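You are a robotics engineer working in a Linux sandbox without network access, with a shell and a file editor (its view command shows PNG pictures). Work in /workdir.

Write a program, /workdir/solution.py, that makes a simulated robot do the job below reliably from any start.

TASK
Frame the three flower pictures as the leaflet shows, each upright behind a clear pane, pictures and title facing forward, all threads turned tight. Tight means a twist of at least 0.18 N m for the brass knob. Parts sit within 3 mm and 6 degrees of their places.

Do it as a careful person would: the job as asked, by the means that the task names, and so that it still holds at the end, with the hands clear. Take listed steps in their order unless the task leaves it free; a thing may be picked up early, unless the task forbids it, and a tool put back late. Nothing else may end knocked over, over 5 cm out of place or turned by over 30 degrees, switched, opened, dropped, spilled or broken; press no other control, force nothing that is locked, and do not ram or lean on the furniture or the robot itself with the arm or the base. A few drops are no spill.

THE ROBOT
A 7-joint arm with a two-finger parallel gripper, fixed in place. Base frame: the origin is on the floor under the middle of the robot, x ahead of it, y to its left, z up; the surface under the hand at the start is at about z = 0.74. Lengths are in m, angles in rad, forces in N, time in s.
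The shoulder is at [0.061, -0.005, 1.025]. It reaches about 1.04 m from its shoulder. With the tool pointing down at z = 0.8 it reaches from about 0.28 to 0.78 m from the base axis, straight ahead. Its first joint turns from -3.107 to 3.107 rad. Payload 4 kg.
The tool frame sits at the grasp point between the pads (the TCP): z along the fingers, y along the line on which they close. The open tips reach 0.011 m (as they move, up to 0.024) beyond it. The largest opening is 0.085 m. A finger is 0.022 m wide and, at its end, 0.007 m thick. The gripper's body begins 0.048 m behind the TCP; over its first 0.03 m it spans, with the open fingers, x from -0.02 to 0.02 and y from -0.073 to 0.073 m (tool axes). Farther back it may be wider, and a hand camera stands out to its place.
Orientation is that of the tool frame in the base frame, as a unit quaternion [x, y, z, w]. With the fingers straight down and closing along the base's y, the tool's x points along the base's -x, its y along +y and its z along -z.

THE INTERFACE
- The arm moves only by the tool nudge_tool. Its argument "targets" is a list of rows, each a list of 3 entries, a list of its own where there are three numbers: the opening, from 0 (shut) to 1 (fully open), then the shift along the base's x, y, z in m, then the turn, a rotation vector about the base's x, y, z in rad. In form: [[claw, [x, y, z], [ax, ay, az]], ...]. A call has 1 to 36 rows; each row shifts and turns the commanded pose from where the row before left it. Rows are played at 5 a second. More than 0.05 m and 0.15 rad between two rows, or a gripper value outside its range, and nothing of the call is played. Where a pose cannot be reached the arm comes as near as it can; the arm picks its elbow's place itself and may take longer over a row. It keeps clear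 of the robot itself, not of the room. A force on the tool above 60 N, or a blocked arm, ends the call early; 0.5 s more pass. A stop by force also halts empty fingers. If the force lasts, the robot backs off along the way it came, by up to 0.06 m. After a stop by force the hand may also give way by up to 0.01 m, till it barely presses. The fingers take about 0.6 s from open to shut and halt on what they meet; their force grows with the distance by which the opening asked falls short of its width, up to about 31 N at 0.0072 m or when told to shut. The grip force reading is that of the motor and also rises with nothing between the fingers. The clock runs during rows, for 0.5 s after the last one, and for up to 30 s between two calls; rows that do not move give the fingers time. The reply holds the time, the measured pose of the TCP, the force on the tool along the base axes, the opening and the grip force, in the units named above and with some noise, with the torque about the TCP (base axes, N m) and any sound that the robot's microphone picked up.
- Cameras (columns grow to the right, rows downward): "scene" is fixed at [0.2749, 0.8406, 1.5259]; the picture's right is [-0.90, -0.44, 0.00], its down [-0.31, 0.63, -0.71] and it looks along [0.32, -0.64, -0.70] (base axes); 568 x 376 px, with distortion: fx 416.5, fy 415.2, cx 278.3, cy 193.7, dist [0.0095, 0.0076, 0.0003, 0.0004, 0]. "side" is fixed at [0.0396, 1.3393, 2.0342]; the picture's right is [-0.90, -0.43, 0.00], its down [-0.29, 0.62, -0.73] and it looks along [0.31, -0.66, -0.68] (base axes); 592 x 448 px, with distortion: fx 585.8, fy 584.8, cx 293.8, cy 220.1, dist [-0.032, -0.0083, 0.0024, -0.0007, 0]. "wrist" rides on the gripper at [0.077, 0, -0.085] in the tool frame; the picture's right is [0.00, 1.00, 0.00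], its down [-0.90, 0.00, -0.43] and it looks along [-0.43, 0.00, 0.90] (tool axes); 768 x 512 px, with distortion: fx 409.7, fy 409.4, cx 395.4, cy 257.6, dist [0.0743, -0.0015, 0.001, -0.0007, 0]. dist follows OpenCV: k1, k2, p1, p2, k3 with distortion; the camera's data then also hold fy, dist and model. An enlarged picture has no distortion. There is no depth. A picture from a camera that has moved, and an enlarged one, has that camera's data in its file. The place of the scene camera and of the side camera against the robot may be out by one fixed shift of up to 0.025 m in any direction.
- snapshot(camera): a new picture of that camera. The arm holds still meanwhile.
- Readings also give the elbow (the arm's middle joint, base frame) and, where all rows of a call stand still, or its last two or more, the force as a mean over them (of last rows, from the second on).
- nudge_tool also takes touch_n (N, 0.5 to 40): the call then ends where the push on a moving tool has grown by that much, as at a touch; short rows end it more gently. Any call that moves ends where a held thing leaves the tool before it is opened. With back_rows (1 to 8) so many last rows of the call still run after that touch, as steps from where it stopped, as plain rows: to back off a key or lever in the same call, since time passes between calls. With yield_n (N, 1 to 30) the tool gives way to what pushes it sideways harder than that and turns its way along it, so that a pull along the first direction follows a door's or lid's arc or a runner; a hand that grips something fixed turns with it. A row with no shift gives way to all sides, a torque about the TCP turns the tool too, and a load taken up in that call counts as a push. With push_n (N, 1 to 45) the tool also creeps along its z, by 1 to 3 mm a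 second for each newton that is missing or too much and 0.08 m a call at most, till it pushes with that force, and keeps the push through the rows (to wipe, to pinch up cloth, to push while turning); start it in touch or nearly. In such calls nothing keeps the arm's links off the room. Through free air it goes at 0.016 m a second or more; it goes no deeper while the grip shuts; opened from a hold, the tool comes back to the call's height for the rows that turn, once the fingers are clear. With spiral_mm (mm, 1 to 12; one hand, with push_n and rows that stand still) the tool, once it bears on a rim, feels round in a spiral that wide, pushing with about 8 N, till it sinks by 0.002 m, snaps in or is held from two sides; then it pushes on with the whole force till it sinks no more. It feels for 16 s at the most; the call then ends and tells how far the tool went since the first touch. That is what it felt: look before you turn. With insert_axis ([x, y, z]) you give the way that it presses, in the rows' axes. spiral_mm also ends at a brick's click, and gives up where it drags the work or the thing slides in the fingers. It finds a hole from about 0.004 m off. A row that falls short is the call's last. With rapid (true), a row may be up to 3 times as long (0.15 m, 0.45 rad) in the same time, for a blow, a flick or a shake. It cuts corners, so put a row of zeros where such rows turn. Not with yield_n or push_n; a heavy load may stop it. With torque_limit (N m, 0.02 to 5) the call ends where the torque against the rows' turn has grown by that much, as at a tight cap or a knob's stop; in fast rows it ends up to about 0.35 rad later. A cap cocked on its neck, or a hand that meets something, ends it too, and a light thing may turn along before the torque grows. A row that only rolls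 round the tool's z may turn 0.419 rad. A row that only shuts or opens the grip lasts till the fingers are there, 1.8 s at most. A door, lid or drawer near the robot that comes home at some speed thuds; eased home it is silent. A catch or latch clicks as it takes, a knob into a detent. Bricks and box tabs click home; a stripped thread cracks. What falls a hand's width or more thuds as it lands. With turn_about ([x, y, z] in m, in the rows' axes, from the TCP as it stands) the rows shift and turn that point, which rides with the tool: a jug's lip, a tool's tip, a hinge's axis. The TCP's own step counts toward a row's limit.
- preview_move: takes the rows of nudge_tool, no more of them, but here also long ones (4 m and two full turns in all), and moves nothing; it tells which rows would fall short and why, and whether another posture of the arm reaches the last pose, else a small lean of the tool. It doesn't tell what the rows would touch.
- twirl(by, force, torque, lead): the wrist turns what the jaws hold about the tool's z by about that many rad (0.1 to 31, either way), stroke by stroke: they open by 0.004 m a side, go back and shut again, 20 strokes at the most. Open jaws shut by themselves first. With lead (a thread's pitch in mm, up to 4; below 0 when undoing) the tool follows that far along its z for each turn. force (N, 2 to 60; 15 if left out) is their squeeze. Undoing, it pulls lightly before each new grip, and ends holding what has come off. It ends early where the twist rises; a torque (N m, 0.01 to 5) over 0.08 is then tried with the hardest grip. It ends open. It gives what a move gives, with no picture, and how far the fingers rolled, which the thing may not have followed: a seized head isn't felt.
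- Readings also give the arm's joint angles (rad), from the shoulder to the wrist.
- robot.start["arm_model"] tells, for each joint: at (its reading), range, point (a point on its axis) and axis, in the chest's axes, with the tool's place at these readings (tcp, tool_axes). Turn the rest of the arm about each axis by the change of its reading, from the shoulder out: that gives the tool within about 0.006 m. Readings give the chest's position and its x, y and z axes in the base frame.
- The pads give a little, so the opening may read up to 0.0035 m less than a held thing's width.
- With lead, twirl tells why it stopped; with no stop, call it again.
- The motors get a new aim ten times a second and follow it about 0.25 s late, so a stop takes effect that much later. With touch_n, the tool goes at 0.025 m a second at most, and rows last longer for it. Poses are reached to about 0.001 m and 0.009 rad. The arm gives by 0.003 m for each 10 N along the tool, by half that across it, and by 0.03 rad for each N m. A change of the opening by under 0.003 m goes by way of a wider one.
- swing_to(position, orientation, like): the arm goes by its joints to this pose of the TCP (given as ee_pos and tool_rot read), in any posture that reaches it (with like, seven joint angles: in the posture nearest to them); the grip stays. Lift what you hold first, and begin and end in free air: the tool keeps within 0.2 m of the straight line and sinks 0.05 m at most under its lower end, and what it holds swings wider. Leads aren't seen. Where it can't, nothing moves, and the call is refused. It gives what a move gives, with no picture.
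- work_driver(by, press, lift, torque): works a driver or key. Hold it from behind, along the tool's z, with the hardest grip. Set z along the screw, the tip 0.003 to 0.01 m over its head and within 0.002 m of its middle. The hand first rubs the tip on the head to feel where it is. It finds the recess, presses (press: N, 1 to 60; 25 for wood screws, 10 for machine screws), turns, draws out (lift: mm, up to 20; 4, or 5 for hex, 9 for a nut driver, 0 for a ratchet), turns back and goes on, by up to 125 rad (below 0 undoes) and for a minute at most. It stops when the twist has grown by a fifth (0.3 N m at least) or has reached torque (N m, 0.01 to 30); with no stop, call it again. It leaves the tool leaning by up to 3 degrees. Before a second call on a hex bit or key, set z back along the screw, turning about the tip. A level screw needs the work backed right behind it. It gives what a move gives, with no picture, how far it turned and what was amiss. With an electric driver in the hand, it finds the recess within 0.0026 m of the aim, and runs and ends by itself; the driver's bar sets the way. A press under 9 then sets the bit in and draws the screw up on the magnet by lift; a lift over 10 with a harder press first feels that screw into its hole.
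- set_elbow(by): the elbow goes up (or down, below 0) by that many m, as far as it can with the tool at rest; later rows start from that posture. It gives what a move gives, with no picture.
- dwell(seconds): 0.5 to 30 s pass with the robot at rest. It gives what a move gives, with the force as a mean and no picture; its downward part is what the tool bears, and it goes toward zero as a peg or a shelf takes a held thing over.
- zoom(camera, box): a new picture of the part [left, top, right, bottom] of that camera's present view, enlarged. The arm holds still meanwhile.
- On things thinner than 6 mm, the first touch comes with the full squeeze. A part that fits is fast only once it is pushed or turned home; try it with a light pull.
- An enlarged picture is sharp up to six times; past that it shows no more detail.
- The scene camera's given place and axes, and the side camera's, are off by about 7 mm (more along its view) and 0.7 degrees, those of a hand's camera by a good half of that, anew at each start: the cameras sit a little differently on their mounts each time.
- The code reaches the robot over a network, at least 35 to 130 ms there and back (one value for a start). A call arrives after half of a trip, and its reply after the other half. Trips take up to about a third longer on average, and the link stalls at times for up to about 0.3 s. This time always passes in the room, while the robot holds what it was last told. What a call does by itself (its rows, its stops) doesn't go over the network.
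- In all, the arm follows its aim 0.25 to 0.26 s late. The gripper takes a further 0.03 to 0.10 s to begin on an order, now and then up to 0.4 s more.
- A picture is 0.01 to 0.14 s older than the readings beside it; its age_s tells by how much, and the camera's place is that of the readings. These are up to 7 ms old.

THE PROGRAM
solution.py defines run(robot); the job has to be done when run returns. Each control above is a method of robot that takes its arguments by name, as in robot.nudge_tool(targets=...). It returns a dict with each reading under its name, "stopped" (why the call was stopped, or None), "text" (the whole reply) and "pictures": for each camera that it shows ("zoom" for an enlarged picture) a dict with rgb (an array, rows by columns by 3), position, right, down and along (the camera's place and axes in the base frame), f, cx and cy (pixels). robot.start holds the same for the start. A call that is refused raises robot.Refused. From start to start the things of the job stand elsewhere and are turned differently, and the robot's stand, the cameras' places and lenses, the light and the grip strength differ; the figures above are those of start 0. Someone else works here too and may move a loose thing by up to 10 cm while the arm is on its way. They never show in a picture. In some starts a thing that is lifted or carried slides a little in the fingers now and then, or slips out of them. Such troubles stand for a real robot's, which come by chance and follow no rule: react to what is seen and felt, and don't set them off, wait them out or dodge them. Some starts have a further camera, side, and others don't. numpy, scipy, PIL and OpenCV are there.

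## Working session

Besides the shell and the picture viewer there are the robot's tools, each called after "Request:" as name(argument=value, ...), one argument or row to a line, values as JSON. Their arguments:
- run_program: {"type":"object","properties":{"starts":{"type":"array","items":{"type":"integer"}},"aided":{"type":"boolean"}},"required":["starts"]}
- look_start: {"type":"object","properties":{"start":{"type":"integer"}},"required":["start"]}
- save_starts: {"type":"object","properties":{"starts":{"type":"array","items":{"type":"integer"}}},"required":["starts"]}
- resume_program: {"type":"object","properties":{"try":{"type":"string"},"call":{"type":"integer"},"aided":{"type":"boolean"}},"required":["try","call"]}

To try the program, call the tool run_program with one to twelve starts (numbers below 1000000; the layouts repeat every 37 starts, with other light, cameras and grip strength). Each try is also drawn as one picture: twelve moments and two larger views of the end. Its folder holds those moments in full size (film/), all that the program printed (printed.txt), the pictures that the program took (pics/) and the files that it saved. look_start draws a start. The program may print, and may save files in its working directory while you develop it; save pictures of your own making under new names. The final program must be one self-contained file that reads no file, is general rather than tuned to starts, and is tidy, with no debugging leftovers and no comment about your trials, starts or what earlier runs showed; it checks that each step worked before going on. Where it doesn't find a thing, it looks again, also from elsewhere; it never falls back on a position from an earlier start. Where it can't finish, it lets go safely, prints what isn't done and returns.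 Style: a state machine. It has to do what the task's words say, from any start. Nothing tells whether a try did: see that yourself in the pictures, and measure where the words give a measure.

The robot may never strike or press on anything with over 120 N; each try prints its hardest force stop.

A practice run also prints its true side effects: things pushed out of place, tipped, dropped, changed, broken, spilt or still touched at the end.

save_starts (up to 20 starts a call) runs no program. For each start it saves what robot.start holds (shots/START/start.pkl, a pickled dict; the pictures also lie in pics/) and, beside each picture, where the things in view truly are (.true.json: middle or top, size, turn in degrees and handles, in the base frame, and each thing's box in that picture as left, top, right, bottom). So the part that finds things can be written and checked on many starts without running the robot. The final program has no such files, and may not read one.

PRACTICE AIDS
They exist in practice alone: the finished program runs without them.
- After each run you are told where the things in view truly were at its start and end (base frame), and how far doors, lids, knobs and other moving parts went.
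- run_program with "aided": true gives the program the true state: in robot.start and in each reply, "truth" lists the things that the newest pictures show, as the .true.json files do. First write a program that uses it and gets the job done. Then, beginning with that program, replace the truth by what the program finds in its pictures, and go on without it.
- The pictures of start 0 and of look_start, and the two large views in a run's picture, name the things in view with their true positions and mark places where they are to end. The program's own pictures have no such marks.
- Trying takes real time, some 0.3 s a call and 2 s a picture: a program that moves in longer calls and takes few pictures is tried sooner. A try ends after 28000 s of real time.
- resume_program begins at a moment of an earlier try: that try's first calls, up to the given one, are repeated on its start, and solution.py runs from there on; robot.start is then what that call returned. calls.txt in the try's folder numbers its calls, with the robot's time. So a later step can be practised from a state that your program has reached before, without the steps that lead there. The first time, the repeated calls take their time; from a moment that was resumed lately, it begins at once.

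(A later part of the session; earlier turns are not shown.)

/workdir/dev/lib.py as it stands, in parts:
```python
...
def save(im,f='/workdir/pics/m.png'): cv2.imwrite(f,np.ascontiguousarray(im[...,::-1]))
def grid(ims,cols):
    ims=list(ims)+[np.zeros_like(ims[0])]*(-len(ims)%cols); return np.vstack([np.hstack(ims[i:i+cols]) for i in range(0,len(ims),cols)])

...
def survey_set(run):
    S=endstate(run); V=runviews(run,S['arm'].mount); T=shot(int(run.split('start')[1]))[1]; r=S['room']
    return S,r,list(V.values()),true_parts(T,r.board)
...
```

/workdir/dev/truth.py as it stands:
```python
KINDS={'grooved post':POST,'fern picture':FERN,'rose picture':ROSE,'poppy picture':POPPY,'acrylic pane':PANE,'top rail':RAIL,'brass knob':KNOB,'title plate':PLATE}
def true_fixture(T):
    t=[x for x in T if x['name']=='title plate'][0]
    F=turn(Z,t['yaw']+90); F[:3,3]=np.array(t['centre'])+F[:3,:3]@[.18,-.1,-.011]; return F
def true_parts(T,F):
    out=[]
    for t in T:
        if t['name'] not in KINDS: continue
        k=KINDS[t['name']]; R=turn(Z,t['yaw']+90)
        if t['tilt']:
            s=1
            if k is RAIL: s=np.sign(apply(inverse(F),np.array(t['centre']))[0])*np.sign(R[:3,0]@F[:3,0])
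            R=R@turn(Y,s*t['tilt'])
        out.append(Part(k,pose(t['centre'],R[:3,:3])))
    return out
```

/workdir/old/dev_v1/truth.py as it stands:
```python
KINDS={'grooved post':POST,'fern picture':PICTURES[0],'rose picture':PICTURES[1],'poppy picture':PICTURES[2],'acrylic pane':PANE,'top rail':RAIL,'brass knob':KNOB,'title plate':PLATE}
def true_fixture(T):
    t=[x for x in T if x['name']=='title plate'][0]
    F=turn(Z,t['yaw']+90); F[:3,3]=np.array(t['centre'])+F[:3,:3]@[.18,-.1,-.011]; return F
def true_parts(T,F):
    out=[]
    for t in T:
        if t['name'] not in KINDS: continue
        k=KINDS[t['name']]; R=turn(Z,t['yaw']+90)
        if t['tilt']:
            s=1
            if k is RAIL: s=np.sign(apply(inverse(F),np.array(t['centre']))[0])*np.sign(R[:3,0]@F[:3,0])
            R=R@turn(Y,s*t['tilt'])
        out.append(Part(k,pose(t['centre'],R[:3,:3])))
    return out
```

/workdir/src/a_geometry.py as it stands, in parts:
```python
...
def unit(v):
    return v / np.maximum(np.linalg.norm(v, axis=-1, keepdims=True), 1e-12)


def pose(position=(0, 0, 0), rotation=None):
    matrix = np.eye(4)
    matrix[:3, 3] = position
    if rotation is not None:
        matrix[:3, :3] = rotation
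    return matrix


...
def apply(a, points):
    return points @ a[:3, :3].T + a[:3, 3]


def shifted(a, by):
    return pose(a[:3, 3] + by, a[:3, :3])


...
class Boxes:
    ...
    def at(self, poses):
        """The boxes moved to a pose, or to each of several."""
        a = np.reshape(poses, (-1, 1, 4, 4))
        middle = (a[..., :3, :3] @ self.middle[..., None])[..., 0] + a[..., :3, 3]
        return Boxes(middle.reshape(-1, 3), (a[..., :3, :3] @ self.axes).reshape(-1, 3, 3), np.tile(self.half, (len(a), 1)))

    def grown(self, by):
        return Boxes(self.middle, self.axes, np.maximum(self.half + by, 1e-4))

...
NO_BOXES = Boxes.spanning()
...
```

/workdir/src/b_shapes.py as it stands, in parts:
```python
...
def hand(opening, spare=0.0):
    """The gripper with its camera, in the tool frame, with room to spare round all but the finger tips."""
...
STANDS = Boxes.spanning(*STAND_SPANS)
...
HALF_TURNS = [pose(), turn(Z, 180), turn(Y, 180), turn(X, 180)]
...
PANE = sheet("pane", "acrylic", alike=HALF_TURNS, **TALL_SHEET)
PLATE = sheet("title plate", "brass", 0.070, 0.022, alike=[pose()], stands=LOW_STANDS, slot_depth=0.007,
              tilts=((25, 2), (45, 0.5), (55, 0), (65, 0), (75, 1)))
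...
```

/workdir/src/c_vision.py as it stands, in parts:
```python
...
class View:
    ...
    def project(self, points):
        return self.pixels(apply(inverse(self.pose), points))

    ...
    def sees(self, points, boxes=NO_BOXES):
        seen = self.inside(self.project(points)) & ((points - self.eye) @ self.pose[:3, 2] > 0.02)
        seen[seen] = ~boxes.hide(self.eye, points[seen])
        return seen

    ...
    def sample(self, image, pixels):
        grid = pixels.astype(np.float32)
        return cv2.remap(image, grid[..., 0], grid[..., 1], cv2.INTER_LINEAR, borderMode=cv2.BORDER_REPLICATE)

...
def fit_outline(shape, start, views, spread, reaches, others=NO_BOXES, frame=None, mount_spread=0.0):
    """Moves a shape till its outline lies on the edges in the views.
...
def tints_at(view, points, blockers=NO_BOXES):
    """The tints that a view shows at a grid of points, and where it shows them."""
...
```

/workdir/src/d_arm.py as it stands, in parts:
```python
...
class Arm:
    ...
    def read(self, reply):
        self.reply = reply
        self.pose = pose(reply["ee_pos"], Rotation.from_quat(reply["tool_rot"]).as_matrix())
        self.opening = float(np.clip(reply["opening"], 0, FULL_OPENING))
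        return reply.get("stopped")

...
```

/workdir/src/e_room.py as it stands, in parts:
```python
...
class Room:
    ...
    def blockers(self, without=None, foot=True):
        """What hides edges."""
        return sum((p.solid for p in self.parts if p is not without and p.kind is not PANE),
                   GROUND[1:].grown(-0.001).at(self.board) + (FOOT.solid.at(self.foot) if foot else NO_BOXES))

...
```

View /workdir/pics/m.png

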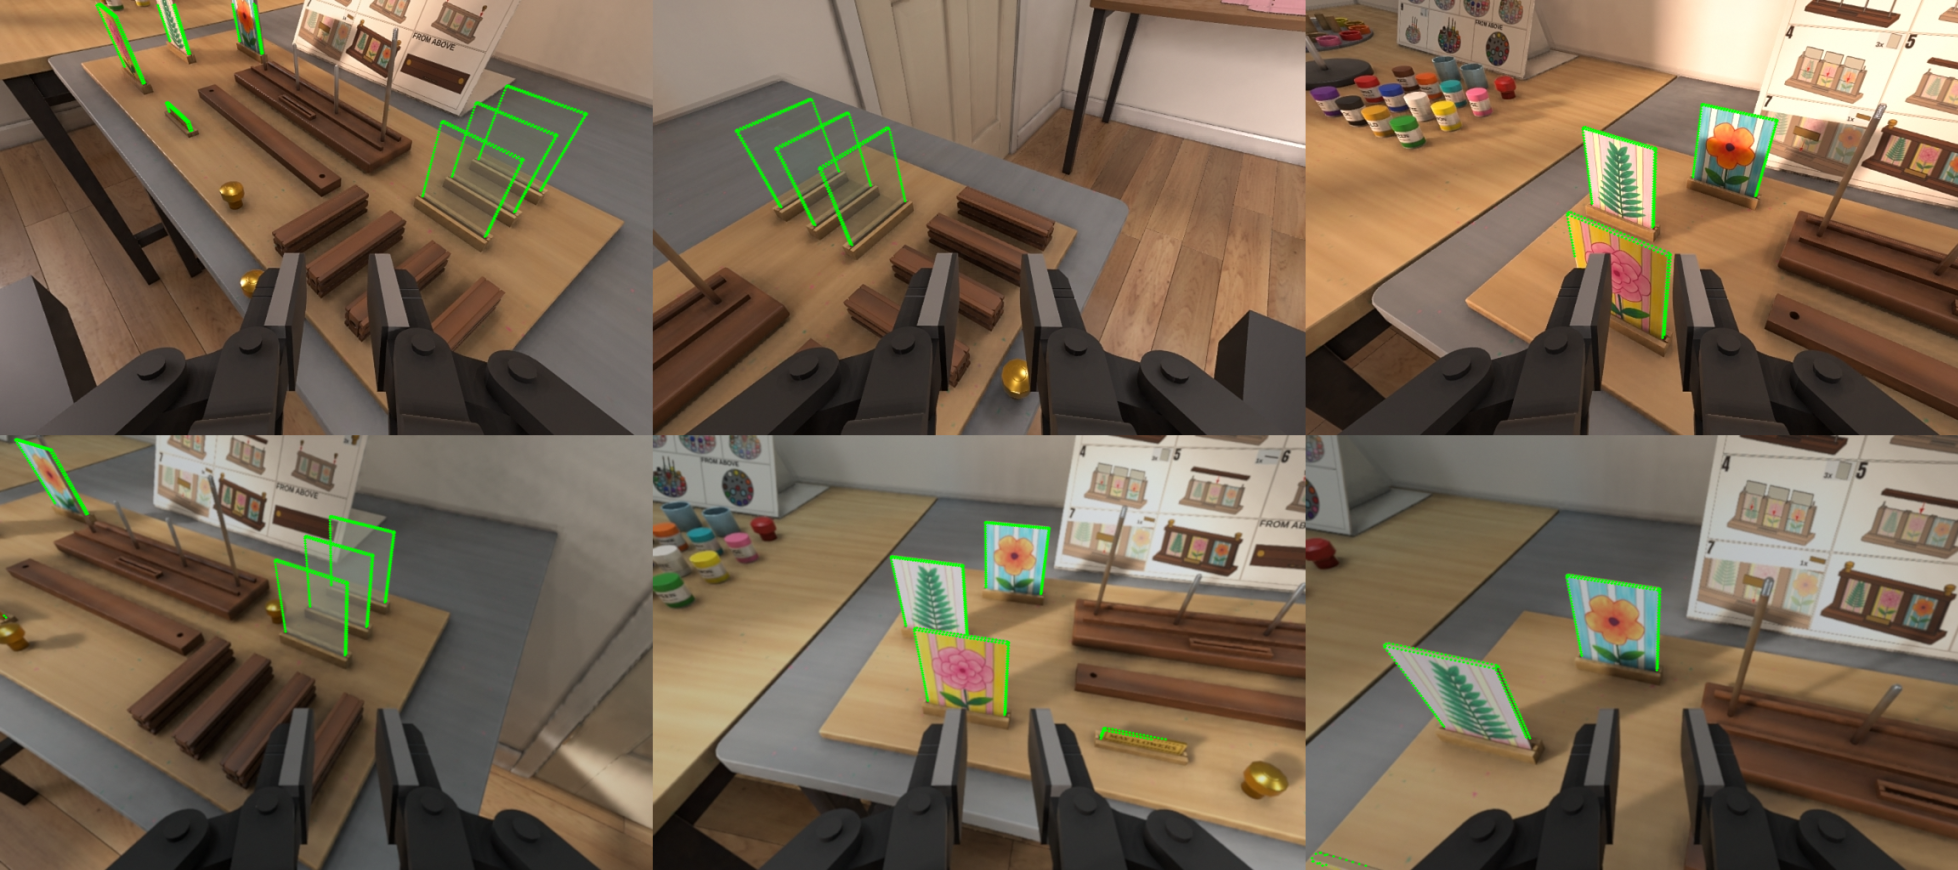

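```bash
cd /workdir && cat > t6.py <<'E'
exec(open('/workdir/dev/lib.py').read())
z, y = np.meshgrid(np.linspace(0.042, -0.042, 36), np.linspace(0.038, -0.038, 30), indexing="ij")
P=np.stack([0*y-.0015,y,z],-1); data=[]
for s in (2,4,5,12,15,17,18,19):
    S,r,vs,tp=survey_set(f'013_start{s}'); sheets=[p for p in tp if p.kind.stands and p.kind is not PLATE]
    for p in sheets: p.pose=shifted(p.pose,(r.board[2,3]-.752)*Z)
    r.parts=[]
    for p in sheets:
      for side in (0,1):
        w=p.pose@HALF_TURNS[side]; pts=apply(w,P)
        for i,v in enumerate(vs):
            f=-w[:3,0]@unit(v.eye-w[:3,3])
            if f<.2: continue
            seen=v.sees(pts.reshape(-1,3),v.hand.grown(.002)+r.blockers()+sum((q.solid for q in sheets if q is not p and q.kind is not PANE),NO_BOXES)).reshape(36,30)
            if seen.mean()<.7: continue
            t=tints_at(v,pts)[0]; g=cv2.resize(t.astype(np.float32),(5,6),interpolation=cv2.INTER_AREA); m=cv2.resize(seen.astype(np.float32),(5,6),interpolation=cv2.INTER_AREA)>.9
            data.append((s,i,p.kind.name[:4] if side==0 or p.kind is PANE else 'back',f,g-r.tint,m,v.sample(v.rgb,v.project(pts.reshape(-1,3)).reshape(36,30,2))))
    out=[]
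    for p in sheets:
        if p.kind is PANE:
            for d in (0,.022):
                sh=sorted([fit_outline(PANE,p.pose@pose((d,0,0)),[v],[0.001, 0.002, 0.0003, 0.002, 0.01, 0.01], [0.002, 0.001],r.blockers()+STANDS.at(r.board))[1] for v in vs if v.sees(apply(p.pose,PANE.outline[:,:3]),v.hand).mean()>.8])
                out.append(np.round(sh[-2:],2))
    print(s,*out)
pickle.dump(data,open('/tmp/faces.pkl','wb'))
ims=[]
for k in ('fern','rose','popp','back','pane'):
    d=[x[6] for x in data if x[2]==k][:24]; print(k,len([x for x in data if x[2]==k])); ims+=d+[np.zeros_like(data[0][6])]*(24-len(d))
save(cv2.resize(grid(ims,24),None,fx=2.4,fy=2.4))
E
python t6.py
```

```text
2 [0.64 0.76] [0.08 0.09] [0.8  0.96] [0.13 0.22] [0.73 0.95] [0.02 0.11]
4 [0.73] [0.28] [0.94] [0.13] [0.98] [0.07]
5 [0.51 0.75] [0.05 0.09] [0.18 0.7 ] [0.11 0.21] [0.43 0.95] [0.02 0.04]
12 [0.62 0.99] [0.1  0.19] [0.6  0.94] [0.04 0.04] [0.59 0.61] [0.06 0.06]
15 [0.87 0.91] [0.12 0.18] [0.83 0.97] [0.1  0.12] [0.72 0.74] [0.02 0.23]
17 [0.66 0.97] [0.08 0.13] [0.93 0.97] [0.12 0.22] [0.65 0.74] [0.02 0.16]
18 [0.9 1. ] [0.17 0.2 ] [0.75 0.99] [0.08 0.23] [0.86 0.99] [0.11 0.27]
19 [0.76 0.99] [0.02 0.1 ] [0.64 0.98] [0.11 0.3 ] [0.58 0.95] [0.04 0.17]
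fern 14
rose 9
popp 32
back 5
pane 77
```

View /workdir/pics/m.png

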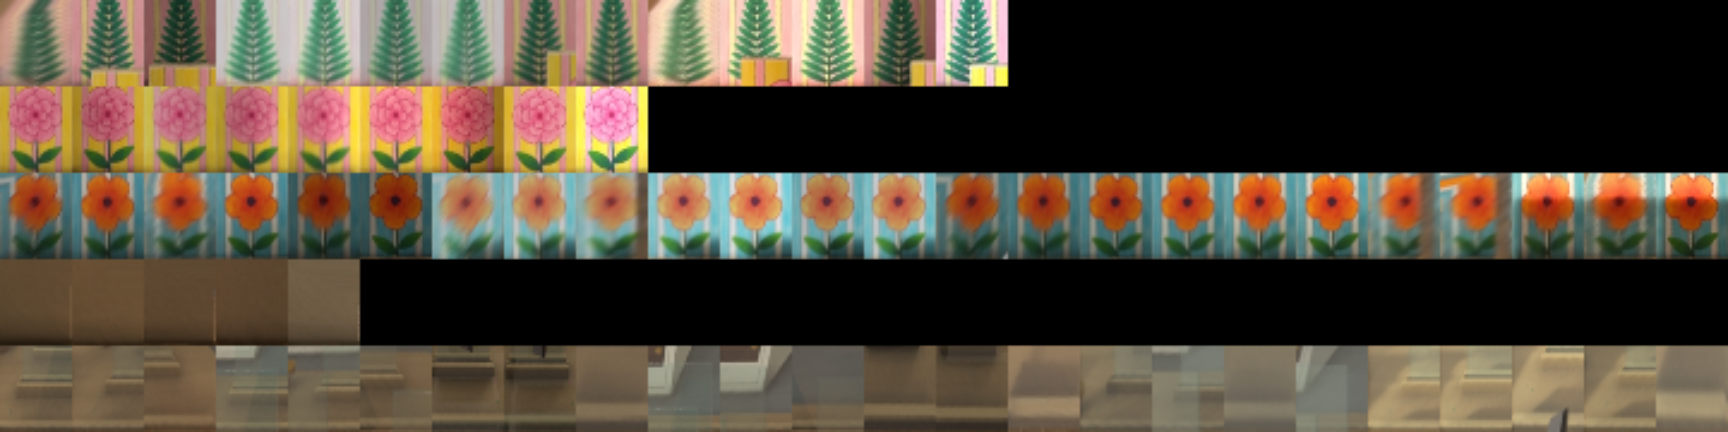

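```bash
cd /workdir && ls -la . src dev runs | head -100 && wc -l src/*.py dev/*.py && cat build.py
```

```text
.:
total 156
drwxr-xr-x  9 agent agent  4096 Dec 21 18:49 .
drwxr-xr-x 22 root  root   4096 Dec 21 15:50 ..
-rw-r--r--  1 agent agent   231 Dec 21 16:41 build.py
drwxr-xr-x  2 agent agent  4096 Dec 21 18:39 dev
drwxr-xr-x  4 agent agent  4096 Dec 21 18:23 old
drwxr-xr-x  2 agent agent  4096 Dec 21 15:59 pics
drwxr-xr-x 24 agent agent  4096 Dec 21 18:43 runs
drwxr-xr-x 22 agent agent  4096 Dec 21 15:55 shots
-rw-r--r--  1 agent agent 89846 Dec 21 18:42 solution.py
drwxr-xr-x  2 agent agent  4096 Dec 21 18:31 src
drwxr-xr-x  3 agent agent  4096 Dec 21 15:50 start0
-rw-r--r--  1 agent agent  1558 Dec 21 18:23 t1.py
-rw-r--r--  1 agent agent   302 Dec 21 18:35 t2.py
-rw-r--r--  1 agent agent   974 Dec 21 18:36 t3.py
-rw-r--r--  1 agent agent   628 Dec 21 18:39 t4.py
-rw-r--r--  1 agent agent   429 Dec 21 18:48 t5.py
-rw-r--r--  1 agent agent  1833 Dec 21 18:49 t6.py

dev:
total 283060
drwxr-xr-x 2 agent agent      4096 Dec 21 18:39 .
drwxr-xr-x 9 agent agent      4096 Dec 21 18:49 ..
-rw-r--r-- 1 agent agent   9701980 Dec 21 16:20 C1.pkl
-rw-r--r-- 1 agent agent   9701980 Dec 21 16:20 C16.pkl
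-rw-r--r-- 1 agent agent  15171169 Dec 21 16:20 C3.pkl
-rw-r--r-- 1 agent agent   9701980 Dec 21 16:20 C5.pkl
-rw-r--r-- 1 agent agent  15340973 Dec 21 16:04 S4.pkl
-rw-r--r-- 1 agent agent  29501771 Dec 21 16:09 S5.pkl
-rw-r--r-- 1 agent agent      5139 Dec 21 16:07 base.py
-rw-r--r-- 1 agent agent       859 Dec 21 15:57 e1.py
-rw-r--r-- 1 agent agent      1285 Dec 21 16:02 e2.py
-rw-r--r-- 1 agent agent      1408 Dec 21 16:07 e3.py
-rw-r--r-- 1 agent agent      1699 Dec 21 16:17 e4.py
-rw-r--r-- 1 agent agent      1240 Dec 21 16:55 fake.py
-rw-r--r-- 1 agent agent      1722 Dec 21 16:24 fit1.pkl
-rw-r--r-- 1 agent agent      5487 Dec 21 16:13 geo.py
-rw-r--r-- 1 agent agent      2286 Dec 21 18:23 harness.py
-rw-r--r-- 1 agent agent      3556 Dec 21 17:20 k1.py
-rw-r--r-- 1 agent agent      2074 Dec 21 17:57 k2.py
-rw-r--r-- 1 agent agent      2922 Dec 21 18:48 lib.py
-rw-r--r-- 1 agent agent       184 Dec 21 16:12 m0.npy
-rw-r--r-- 1 agent agent       557 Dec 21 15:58 mont.py
-rw-r--r-- 1 agent agent      1644 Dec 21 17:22 run1.py
-rw-r--r-- 1 agent agent      1926 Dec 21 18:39 run2.py
-rw-r--r-- 1 agent agent 200632130 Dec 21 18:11 sets.pkl
-rw-r--r-- 1 agent agent       720 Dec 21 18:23 truth.py

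runs:
total 96
drwxr-xr-x 24 agent agent 4096 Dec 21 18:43 .
drwxr-xr-x  9 agent agent 4096 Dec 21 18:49 ..
drwxr-xr-x  4 agent agent 4096 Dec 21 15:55 002_start0
drwxr-xr-x  4 agent agent 4096 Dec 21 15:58 003_start0
drwxr-xr-x  4 agent agent 4096 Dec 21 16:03 004_start0
drwxr-xr-x  4 agent agent 4096 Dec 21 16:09 005_start0
drwxr-xr-x  4 agent agent 4096 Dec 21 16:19 006_start1
drwxr-xr-x  4 agent agent 4096 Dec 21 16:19 006_start16
drwxr-xr-x  4 agent agent 4096 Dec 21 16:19 006_start3
drwxr-xr-x  4 agent agent 4096 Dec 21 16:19 006_start5
drwxr-xr-x  4 agent agent 4096 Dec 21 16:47 007_start0
drwxr-xr-x  4 agent agent 4096 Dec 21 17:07 008_start0
drwxr-xr-x  4 agent agent 4096 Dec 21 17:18 009_start0
drwxr-xr-x  4 agent agent 4096 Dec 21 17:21 010_start0
drwxr-xr-x  4 agent agent 4096 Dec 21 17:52 011_start0
drwxr-xr-x  4 agent agent 4096 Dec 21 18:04 012_start5
drwxr-xr-x  4 agent agent 4096 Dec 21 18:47 013_start12
drwxr-xr-x  4 agent agent 4096 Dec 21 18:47 013_start15
drwxr-xr-x  4 agent agent 4096 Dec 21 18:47 013_start17
drwxr-xr-x  4 agent agent 4096 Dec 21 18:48 013_start18
drwxr-xr-x  4 agent agent 4096 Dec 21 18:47 013_start19
drwxr-xr-x  4 agent agent 4096 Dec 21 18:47 013_start2
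drwxr-xr-x  4 agent agent 4096 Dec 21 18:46 013_start4
drwxr-xr-x  4 agent agent 4096 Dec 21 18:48 013_start5

src:
total 104
drwxr-xr-x 2 agent agent  4096 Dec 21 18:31 .
drwxr-xr-x 9 agent agent  4096 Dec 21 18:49 ..
-rw-r--r-- 1 agent agent  6156 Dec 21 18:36 a_geometry.py
-rw-r--r-- 1 agent agent 11139 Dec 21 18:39 b_shapes.py
-rw-r--r-- 1 agent agent  8740 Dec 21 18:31 c_vision.py
-rw-r--r-- 1 agent agent 10487 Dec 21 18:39 d_arm.py
-rw-r--r-- 1 agent agent 17616 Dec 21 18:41 e_room.py
-rw-r--r-- 1 agent agent  7793 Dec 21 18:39 f_plan.py
-rw-r--r-- 1 agent agent 22947 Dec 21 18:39 g_job.py
   169 src/a_geometry.py
   210 src/b_shapes.py
   172 src/c_vision.py
   204 src/d_arm.py
   305 src/e_room.py
   155 src/f_plan.py
   476 src/g_job.py
    93 dev/base.py
    22 dev/e1.py
    29 dev/e2.py
    28 dev/e3.py
    25 dev/e4.py
    16 dev/fake.py
    94 dev/geo.py
    38 dev/harness.py
    67 dev/k1.py
    38 dev/k2.py
    50 dev/lib.py
    11 dev/mont.py
    29 dev/run1.py
    33 dev/run2.py
    15 dev/truth.py
  2279 total
import glob,sys
s=''.join(open(f).read() for f in sorted(glob.glob('/workdir/src/*.py')))
for a in sys.argv[1:]:
    s+='\n'+(open(a).read() if a.endswith('.py') else a)+'\n'
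open('/workdir/solution.py','w').write(s.rstrip()+'\n')
```

```bash
cd /workdir && cat src/a_geometry.py src/b_shapes.py
```

```text
"""Builds the standing frame: posts, pictures, panes, top rail, knobs and title plate.

Poses are 4 x 4 matrices in the base frame unless said otherwise. The foot's frame has its origin
under the middle of its row of rods, x to the back, y to the left and z up. The board's frame is
that of the foot where the foot belongs, and a part's frame has these same axes when the part sits
in its place.
"""
import copy
import functools
import itertools
from collections import Counter
from dataclasses import dataclass, replace

import cv2
import numpy as np
from scipy.spatial.transform import Rotation

X, Y, Z = np.eye(3)


# ---------------------------------------------------------------------------------- poses

def unit(v):
    return v / np.maximum(np.linalg.norm(v, axis=-1, keepdims=True), 1e-12)


def pose(position=(0, 0, 0), rotation=None):
    matrix = np.eye(4)
    matrix[:3, 3] = position
    if rotation is not None:
        matrix[:3, :3] = rotation
    return matrix


def rotation_of(vector):
    return cv2.Rodrigues(np.asarray(vector, float))[0]


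def turn(axis, degrees):
    return pose(rotation=rotation_of(np.radians(degrees) * axis))


def twist(six):
    return pose(six[:3], rotation_of(six[3:]))


def inverse(a):
    return pose(-a[:3, :3].T @ a[:3, 3], a[:3, :3].T)


def apply(a, points):
    return points @ a[:3, :3].T + a[:3, 3]


def shifted(a, by):
    return pose(a[:3, 3] + by, a[:3, :3])


def turn_between(a, b):
    return Rotation.from_matrix(b[:3, :3] @ a[:3, :3].T).as_rotvec()


def distance(a, b):
    return float(np.linalg.norm(b[:3, 3] - a[:3, 3]))


def angle(a, b):
    return float(np.linalg.norm(turn_between(a, b)))


# ---------------------------------------------------------------------------------- boxes

@dataclass
class Boxes:
    """Oriented boxes: middles (n, 3), axes in columns (n, 3, 3) and half sizes (n, 3)."""
    middle: np.ndarray
    axes: np.ndarray
    half: np.ndarray

    @staticmethod
    def spanning(*spans):
        """From (x0, x1, y0, y1, z0, z1) for each box."""
        s = np.array(spans, float).reshape(-1, 3, 2)
        return Boxes(s.mean(2), np.tile(np.eye(3), (len(s), 1, 1)), np.abs(s[..., 1] - s[..., 0]) / 2)

    @staticmethod
    def of_size(size):
        return Boxes(np.zeros((1, 3)), np.eye(3)[None], np.array([size]) / 2)

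    def __add__(self, other):
        return Boxes(np.vstack([self.middle, other.middle]), np.vstack([self.axes, other.axes]),
                     np.vstack([self.half, other.half]))

    def __getitem__(self, which):
        return Boxes(self.middle[which], self.axes[which], self.half[which])

    def at(self, poses):
        """The boxes moved to a pose, or to each of several."""
        a = np.reshape(poses, (-1, 1, 4, 4))
        middle = (a[..., :3, :3] @ self.middle[..., None])[..., 0] + a[..., :3, 3]
        return Boxes(middle.reshape(-1, 3), (a[..., :3, :3] @ self.axes).reshape(-1, 3, 3), np.tile(self.half, (len(a), 1)))

    def grown(self, by):
        return Boxes(self.middle, self.axes, np.maximum(self.half + by, 1e-4))

    def corners(self):
        signs = np.array(list(itertools.product((-1, 1), repeat=3)))
        return self.middle[:, None] + np.einsum("nij,nkj->nki", self.axes, signs * self.half[:, None])

    def hide(self, eye, points):
        """Which points lie behind or inside a box, seen from the eye."""
        starts = np.einsum("nij,ni->nj", self.axes, eye - self.middle)[..., None]
        rays = self.axes.transpose(0, 2, 1) @ (points - eye).T + 1e-12
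        middles, halves = -starts / rays, self.half[..., None] / np.abs(rays)
        enter, leave = (middles - halves).max(1), (middles + halves).min(1)
        return np.any((enter < leave) & (enter < 1) & (enter > 0), axis=0)

    def gap(self, other, most=0.03):
        """The least gap to other boxes, up to most, by separating axes; below 0 where they overlap."""
        offset = other.middle[None] - self.middle[:, None]
        mine, theirs = (np.einsum("nij,nj->ni", np.abs(b.axes), b.half) for b in (self, other))
        i, j = np.nonzero((np.abs(offset) - mine[:, None] - theirs).max(2) < most)
        if len(i) == 0:
            return most
        a, b = self.axes[i].transpose(0, 2, 1), other.axes[j].transpose(0, 2, 1)
        across = a[:, :, None, [1, 2, 0]] * b[:, None, :, [2, 0, 1]] - a[:, :, None, [2, 0, 1]] * b[:, None, :, [1, 2, 0]]
        axes = np.concatenate([a, b, unit(across.reshape(-1, 9, 3) + 1e-9)], 1)
        apart = np.abs(axes @ offset[i, j][..., None]) - np.abs(axes @ self.axes[i]) @ self.half[i][..., None] \
            - np.abs(axes @ other.axes[j]) @ other.half[j][..., None]
        return min(most, float(apart.max(1).min()))

    def clear_of(self, other, margin):
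        return self.gap(other, margin) >= margin


NO_BOXES = Boxes.spanning()


# ---------------------------------------------------------------------------------- outlines
# An outline has one row for each point: place (3), tangent (3) and the radius by which a round
# surface stands off that place, to the left or the right as seen.

def line(a, b, step=0.004, radius=0.0):
    a, b = np.array(a, float), np.array(b, float)
    count = max(2, round(np.linalg.norm(b - a) / step))
    points = a + (np.arange(count)[:, None] + 0.5) / count * (b - a)
    return np.c_[points, np.tile(unit(b - a), (count, 1)), np.full(count, radius)]


def circle(middle, radius, count=16):
    t = np.arange(count) * 2 * np.pi / count
    return np.c_[middle + radius * np.c_[np.cos(t), np.sin(t), 0 * t], -np.sin(t), np.cos(t), 0 * t, 0 * t]


def rectangle(x0, x1, y0, y1, z, step=0.004):
    corners = [(x0, y0, z), (x1, y0, z), (x1, y1, z), (x0, y1, z)]
    return np.vstack([line(corners[i - 1], corners[i], step) for i in range(4)])


def cuboid(size, step=0.004):
    x, y, z = np.array(size) / 2
    return np.vstack([rectangle(-x, x, -y, y, s * z, step) for s in (-1, 1)]
                     + [line((s * x, t * y, -z), (s * x, t * y, z), step) for s in (-1, 1) for t in (-1, 1)])


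def cylinder(x, y, z0, z1, radius, step=0.004):
    return np.vstack([line((x, y, z0), (x, y, z1), step, s * radius) for s in (-1, 1)])


# ---------------------------------------------------------------------------------- the hand

FULL_OPENING = 0.085
CAMERA = pose((0.0769, 0, -0.0845), np.column_stack([Y, unit(np.array([-0.902, 0, -0.431])),
                                                   unit(np.array([-0.431, 0, 0.902]))]))


def tip_reach(opening):
    """How far the finger tips stand beyond the TCP."""
    return np.sqrt(0.05715 ** 2 - (opening / 2 - 0.005) ** 2) - 0.0321


@functools.lru_cache(64)
def hand(opening, spare=0.0):
    """The gripper with its camera, in the tool frame, with room to spare round all but the finger tips."""
    tip, half, fingers, links = tip_reach(opening), opening / 2, [], []
    for s in (-1, 1):
        fingers += [(-0.011, 0.011, s * half, s * (half + 0.0075), tip - 0.038, tip),
                    (-0.009, 0.009, s * half, s * (half + 0.0155), tip - 0.040, tip - 0.005)]
        links += [(-0.020, 0.020, s * (half + 0.001 + spare), s * (half + 0.034), tip - 0.070, tip - 0.036)]
    knuckle = 0.062 + 0.165 * opening
    return Boxes.spanning(*fingers) + Boxes.spanning(
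        *links, (-0.020, 0.020, -knuckle, knuckle, -0.100, -0.047),
        (-0.038, 0.038, -0.038, 0.038, -0.260, -0.075),
        (-0.055, -0.031, -0.017, 0.017, -0.124, -0.084),
        (0.066, 0.099, -0.022, 0.022, -0.137, -0.087),
        (0.000, 0.079, -0.045, 0.045, -0.173, -0.137),
        (-0.055, 0.055, -0.055, 0.055, -0.370, -0.260)).grown(spare)


def finger_outline(opening):
    """The edges of the pads that the wrist camera sees, in the tool frame."""
    tip, half, lines = tip_reach(opening), opening / 2, []
    for s in (-1, 1):
        inner, outer = s * (half + 0.0015), s * (half + 0.0068)
        lines += [line((0.011, y, tip - 0.036), (0.011, y, tip - 0.008), 0.003) for y in (inner, outer)]
        lines += [line((x, inner + s * 0.001, z), (x, outer - s * 0.001, z), 0.0008)
                  for x, z in ((0.011, tip - 0.038), (0.0095, tip - 0.0015))]
        lines += [line((-0.011, s * half, tip - 0.02), (-0.011, s * half, tip - 0.006), 0.003),
                  line((-0.006, s * half, tip), (0.006, s * half, tip), 0.003)]
    return np.vstack(lines)


# ---------------------------------------------------------------------------------- board, foot and leaflet

@dataclass(eq=False)
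class Shape:
    outline: np.ndarray
    solid: Boxes


def stand_spans(stands, half_length, height):
    return [(x - 0.008, x + 0.008, y - half_length, y + half_length, 0, height) for x, y in stands]


def tops(spans):
    return np.vstack([rectangle(*span[:4], span[5]) for span in spans])


BOARD_SPAN = (-0.230, 0.110, -0.410, 0.410)
TABLE_LEVEL = -0.012
GROUND = Boxes.spanning((-0.8, 0.8, -1, 1, -0.1, TABLE_LEVEL), (*BOARD_SPAN, TABLE_LEVEL, 0))
TALL_STANDS = [(-0.18, 0.27), (-0.07, 0.34), (0.04, 0.26), (-0.04, -0.29), (0.015, -0.29), (0.07, -0.29)]
LOW_STANDS = [(-0.18, 0.10)]
STAND_SPANS = stand_spans(TALL_STANDS, 0.045, 0.014) + stand_spans(LOW_STANDS, 0.040, 0.007)
STANDS = Boxes.spanning(*STAND_SPANS)
BOARD_EDGE = rectangle(*BOARD_SPAN, -0.0003, 0.01)
BOARD = Shape(np.vstack([BOARD_EDGE, tops(STAND_SPANS)]), NO_BOXES)

FOOT_SPAN = (-0.0498, 0.0338, -0.1695, 0.1695)
ROD_Y, ROD_TOP, PIN_Y, PIN_TOP, ROD_RADIUS = 0.144, 0.158, 0.048, 0.090, 0.003
RODS = [(s * y, top) for s in (-1, 1) for y, top in ((ROD_Y, ROD_TOP), (PIN_Y, PIN_TOP))]
SLOT_X = -0.038
RIB_SPANS = [(s * 0.0157, s * 0.020, -0.16, 0.16, 0.02, 0.0257) for s in (-1, 1)] \
    + [(SLOT_X - 0.006, SLOT_X + 0.006, -0.04, 0.04, 0.02, 0.026)]
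FOOT_BODY = Boxes.spanning((*FOOT_SPAN, 0, 0.02), *RIB_SPANS,
                           *[(-ROD_RADIUS, ROD_RADIUS, y - ROD_RADIUS, y + ROD_RADIUS, 0, top) for y, top in RODS])
PLAIN_FOOT = Shape(np.vstack([rectangle(*FOOT_SPAN, 0.019)]
                             + [cylinder(0, y, 0.03, top - 0.01, ROD_RADIUS) for y, top in RODS]),
                   Boxes.spanning((*FOOT_SPAN, 0, 0.0188)))
FOOT = Shape(np.vstack([PLAIN_FOOT.outline, tops(RIB_SPANS)]
                       + [circle(np.array([0, y, top]), 0.002, 8) for y, top in RODS]), PLAIN_FOOT.solid)
PLAIN_FIXTURE = Shape(np.vstack([PLAIN_FOOT.outline, BOARD_EDGE]), FOOT.solid)
FIXTURE = Shape(np.vstack([FOOT.outline, BOARD.outline]), FOOT.solid)

LEAFLET_SPAN = (0.0, 0.297, -0.21, 0.21)    # x runs up the page from the middle of its lower edge
LEAFLET_LEAN = pose((0, 0, -0.005)) @ turn(Y, -60)
LEAFLET = Shape(rectangle(*LEAFLET_SPAN, 0, 0.01), Boxes.spanning((*LEAFLET_SPAN, -0.1, -0.001)))


# ---------------------------------------------------------------------------------- the parts

HALF_TURNS = [pose(), turn(Z, 180), turn(Y, 180), turn(X, 180)]


@dataclass(eq=False)
class Grasp:
    tool: np.ndarray        # the tool's pose in the part's frame
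    width: float
    tilt: float             # degrees between the fingers and the part's down, above 0 with the camera on top
    cost: float


@dataclass(eq=False)
class Kind(Shape):
    name: str
    stuff: str
    size: np.ndarray
    grasps: list
    tilts: tuple            # pairs of tilt and cost for setting the part in; low where the camera sees its lower end
    alike: list             # the turns that leave the part as it is
    lies: list              # the turns in which it can lie on the board
    stands: list = ()       # where on the board it can stand in a slot instead
    slot_depth: float = 0.0
    fall: float = 0.0       # how far it may slide into its place when let go

    def tilt_cost(self, grasp):
        return np.interp(grasp.tilt, *zip(*self.tilts), left=np.inf, right=np.inf)

    @property
    def lower_end(self):
        return -self.size[2] / 2 * Z


def grasps_across(closing, width, points, depths=((0.007, 0.0), (0.003, 0.5))):
    """Grasps all round a closing axis: the pads reach by each depth beyond each point. Both come with a cost."""
    grasps = []
    for degrees, side in itertools.product(range(-180, 180, 5), (1, -1)):
        rotation = turn(side * closing, degrees)[:3, :3] @ np.column_stack([np.cross(Z, side * closing),
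                                                                            side * closing, -Z])
        tilt = round(np.degrees(np.arctan2(rotation[2, 0], -rotation[2, 2])))
        for (point, cost), (depth, extra) in itertools.product(points, depths):
            tool = pose(point - (tip_reach(width) - depth) * rotation[:, 2], rotation)
            grasps.append(Grasp(tool, width, tilt, cost + extra))
    return grasps


def block(name, stuff, size, marks=(), **fields):
    return Kind(np.vstack([cuboid(size, 0.003), *marks]), Boxes.of_size(size), name, stuff, np.array(size), **fields)


def sheet(name, stuff, width, height, **fields):
    """A thin upright part, held by its side edges near the top."""
    ends = (1, -1) if len(fields["alike"]) > 1 else (1,)
    points = [(end * (height / 2 - down) * Z, cost) for end in ends
              for down, cost in ((0.005, 0), (0.001, 0.4), (-0.002, 0.9))]
    return block(name, stuff, (0.003, width, height), grasps=grasps_across(Y, width, points, ((0.007, 0.0),)),
                 lies=[turn(Y, 90)], **fields)


def knob():
    head, neck = 0.0126, 0.0075
    outline = np.vstack([circle(0.015 * Z, 0.006, 12), circle(0.0115 * Z, head, 24), circle(0.0025 * Z, head, 24),
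                         circle(-0.015 * Z, neck), cylinder(0, 0, 0.0025, 0.0115, head, 0.003),
                         cylinder(0, 0, -0.015, -0.002, neck, 0.003)])
    spokes = Boxes.spanning(*[(-0.92 * r, 0.92 * r, -0.38 * r, 0.38 * r, z0, z1)
                              for r, z0, z1 in ((head, 0.0025, 0.0115), (neck, -0.015, 0.0145))])
    spins = [turn(Z, degrees) for degrees in range(0, 360, 30)]
    grasps = [Grasp(spin @ g.tool, g.width, g.tilt, g.cost) for spin in spins[:6]
              for g in grasps_across(Y, 0.025, [(0.006 * Z, 0)])]
    return Kind(outline, spokes.at([turn(Z, degrees) for degrees in (0, 45, 90, 135)]), "knob", "brass",
                np.array([0.025, 0.025, 0.030]), grasps, tilts=((-20, 1.5), (-10, 0.3), (0, 0), (10, 0.3), (20, 1.5)),
                alike=spins, lies=[pose(), turn(Y, 72)])


POST_POINTS = [(z * Z, cost) for z, cost in ((0.042, 0), (0.02, 0.3), (0, 0.5), (-0.02, 0.3), (-0.042, 0))]
POST = block("post", "walnut", (0.028, 0.022, 0.114), alike=HALF_TURNS, lies=[pose(), turn(Y, 90), turn(X, 90)],
             grasps=grasps_across(Y, 0.022, POST_POINTS) + grasps_across(X, 0.028, POST_POINTS),
             tilts=((-50, 1.5), (-20, 0.7), (0, 0.2), (15, 0.2), (25, 0.8), (45, 0.8), (55, 0), (65, 0), (75, 0.8), (90, 2)),
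             marks=[line((s * 0.014, y, -0.054), (s * 0.014, y, 0.054)) for s in (-1, 1) for y in (-0.007, 0.007)]
             + [circle(s * 0.057 * Z, 0.0035) for s in (-1, 1)])
TALL_SHEET = dict(width=0.081, height=0.112, stands=TALL_STANDS, slot_depth=0.014, fall=0.055,
                  tilts=((-45, 1.2), (-15, 0.6), (0, 0.4), (15, 0.2), (25, 0.2), (35, 1.5), (50, 1.5), (55, 0.2), (60, 0), (70, 0.8)))
FERN, ROSE, POPPY = (sheet(f"{name} picture", "card", alike=[pose()], **TALL_SHEET) for name in ("fern", "rose", "poppy"))
PANE = sheet("pane", "acrylic", alike=HALF_TURNS, **TALL_SHEET)
PLATE = sheet("title plate", "brass", 0.070, 0.022, alike=[pose()], stands=LOW_STANDS, slot_depth=0.007,
              tilts=((25, 2), (45, 0.5), (55, 0), (65, 0), (75, 1)))
RAIL = block("top rail", "walnut", (0.032, 0.324, 0.014), alike=HALF_TURNS[:2], lies=[pose()],
             grasps=grasps_across(X, 0.032, [((0, y, 0.003), 12 * abs(y)) for y in (0, -0.03, 0.03, -0.06, 0.06)],
                                  ((0.006, 0.0), (0.002, 0.2), (-0.002, 0.4), (-0.005, 1.0))),
             tilts=((-45, 3), (30, 3), (45, 1.5), (55, 0)),
             marks=[circle(np.array([0, s * ROD_Y, 0.007]), 0.0043) for s in (-1, 1)])
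KNOB = knob()

# The pictures' fronts: warmth and purple against the board, from top to bottom, at the sides and in the middle.
FRONTS = {FERN: (((-0.05, -0.45), (-0.05, -0.55), (-0.15, -0.45), (-0.05, -0.15)),
                 ((0.25, -0.45), (0.05, -0.65), (-0.05, -0.45), (0.15, 0.05))),
          ROSE: (((0.35, 0.25), (0.35, 0.05), (0.35, 0.15), (0.45, 0.25)),
                 ((-0.25, 0.15), (0.05, 0.90), (-0.45, -0.05), (-0.40, -0.55))),
          POPPY: (((-0.45, 0.20), (0.20, 1.10), (-0.60, 0.10), (-0.65, -0.75)),
                  ((-0.25, -0.25), (-0.25, 0.40), (-0.35, -0.35), (-0.25, -0.45)))}


@dataclass(eq=False)
class Place:
    """Where a part goes, in the foot's frame; entry is how far above it the part begins to engage."""
    kind: Kind
    pose: np.ndarray
    entry: float


BAYS = (0.096, 0.0, -0.096)     # from the viewer's left
PLACES = ([Place(POST, pose((0, y, 0.077)), top - 0.02) for y, top in sorted(RODS, reverse=True)]
          + [Place(kind, pose((0.0065, y, 0.076)), 0.114) for kind, y in zip((FERN, ROSE, POPPY), BAYS)]
          + [Place(PANE, pose((-0.0065, y, 0.076)), 0.114) for y in BAYS]
          + [Place(RAIL, pose((0, 0, 0.141)), ROD_TOP - 0.134)]
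          + [Place(KNOB, pose((0, s * ROD_Y, 0.163)), ROD_TOP - 0.148) for s in (1, -1)]
          + [Place(PLATE, pose((SLOT_X, 0, 0.031)), 0.006)])
```

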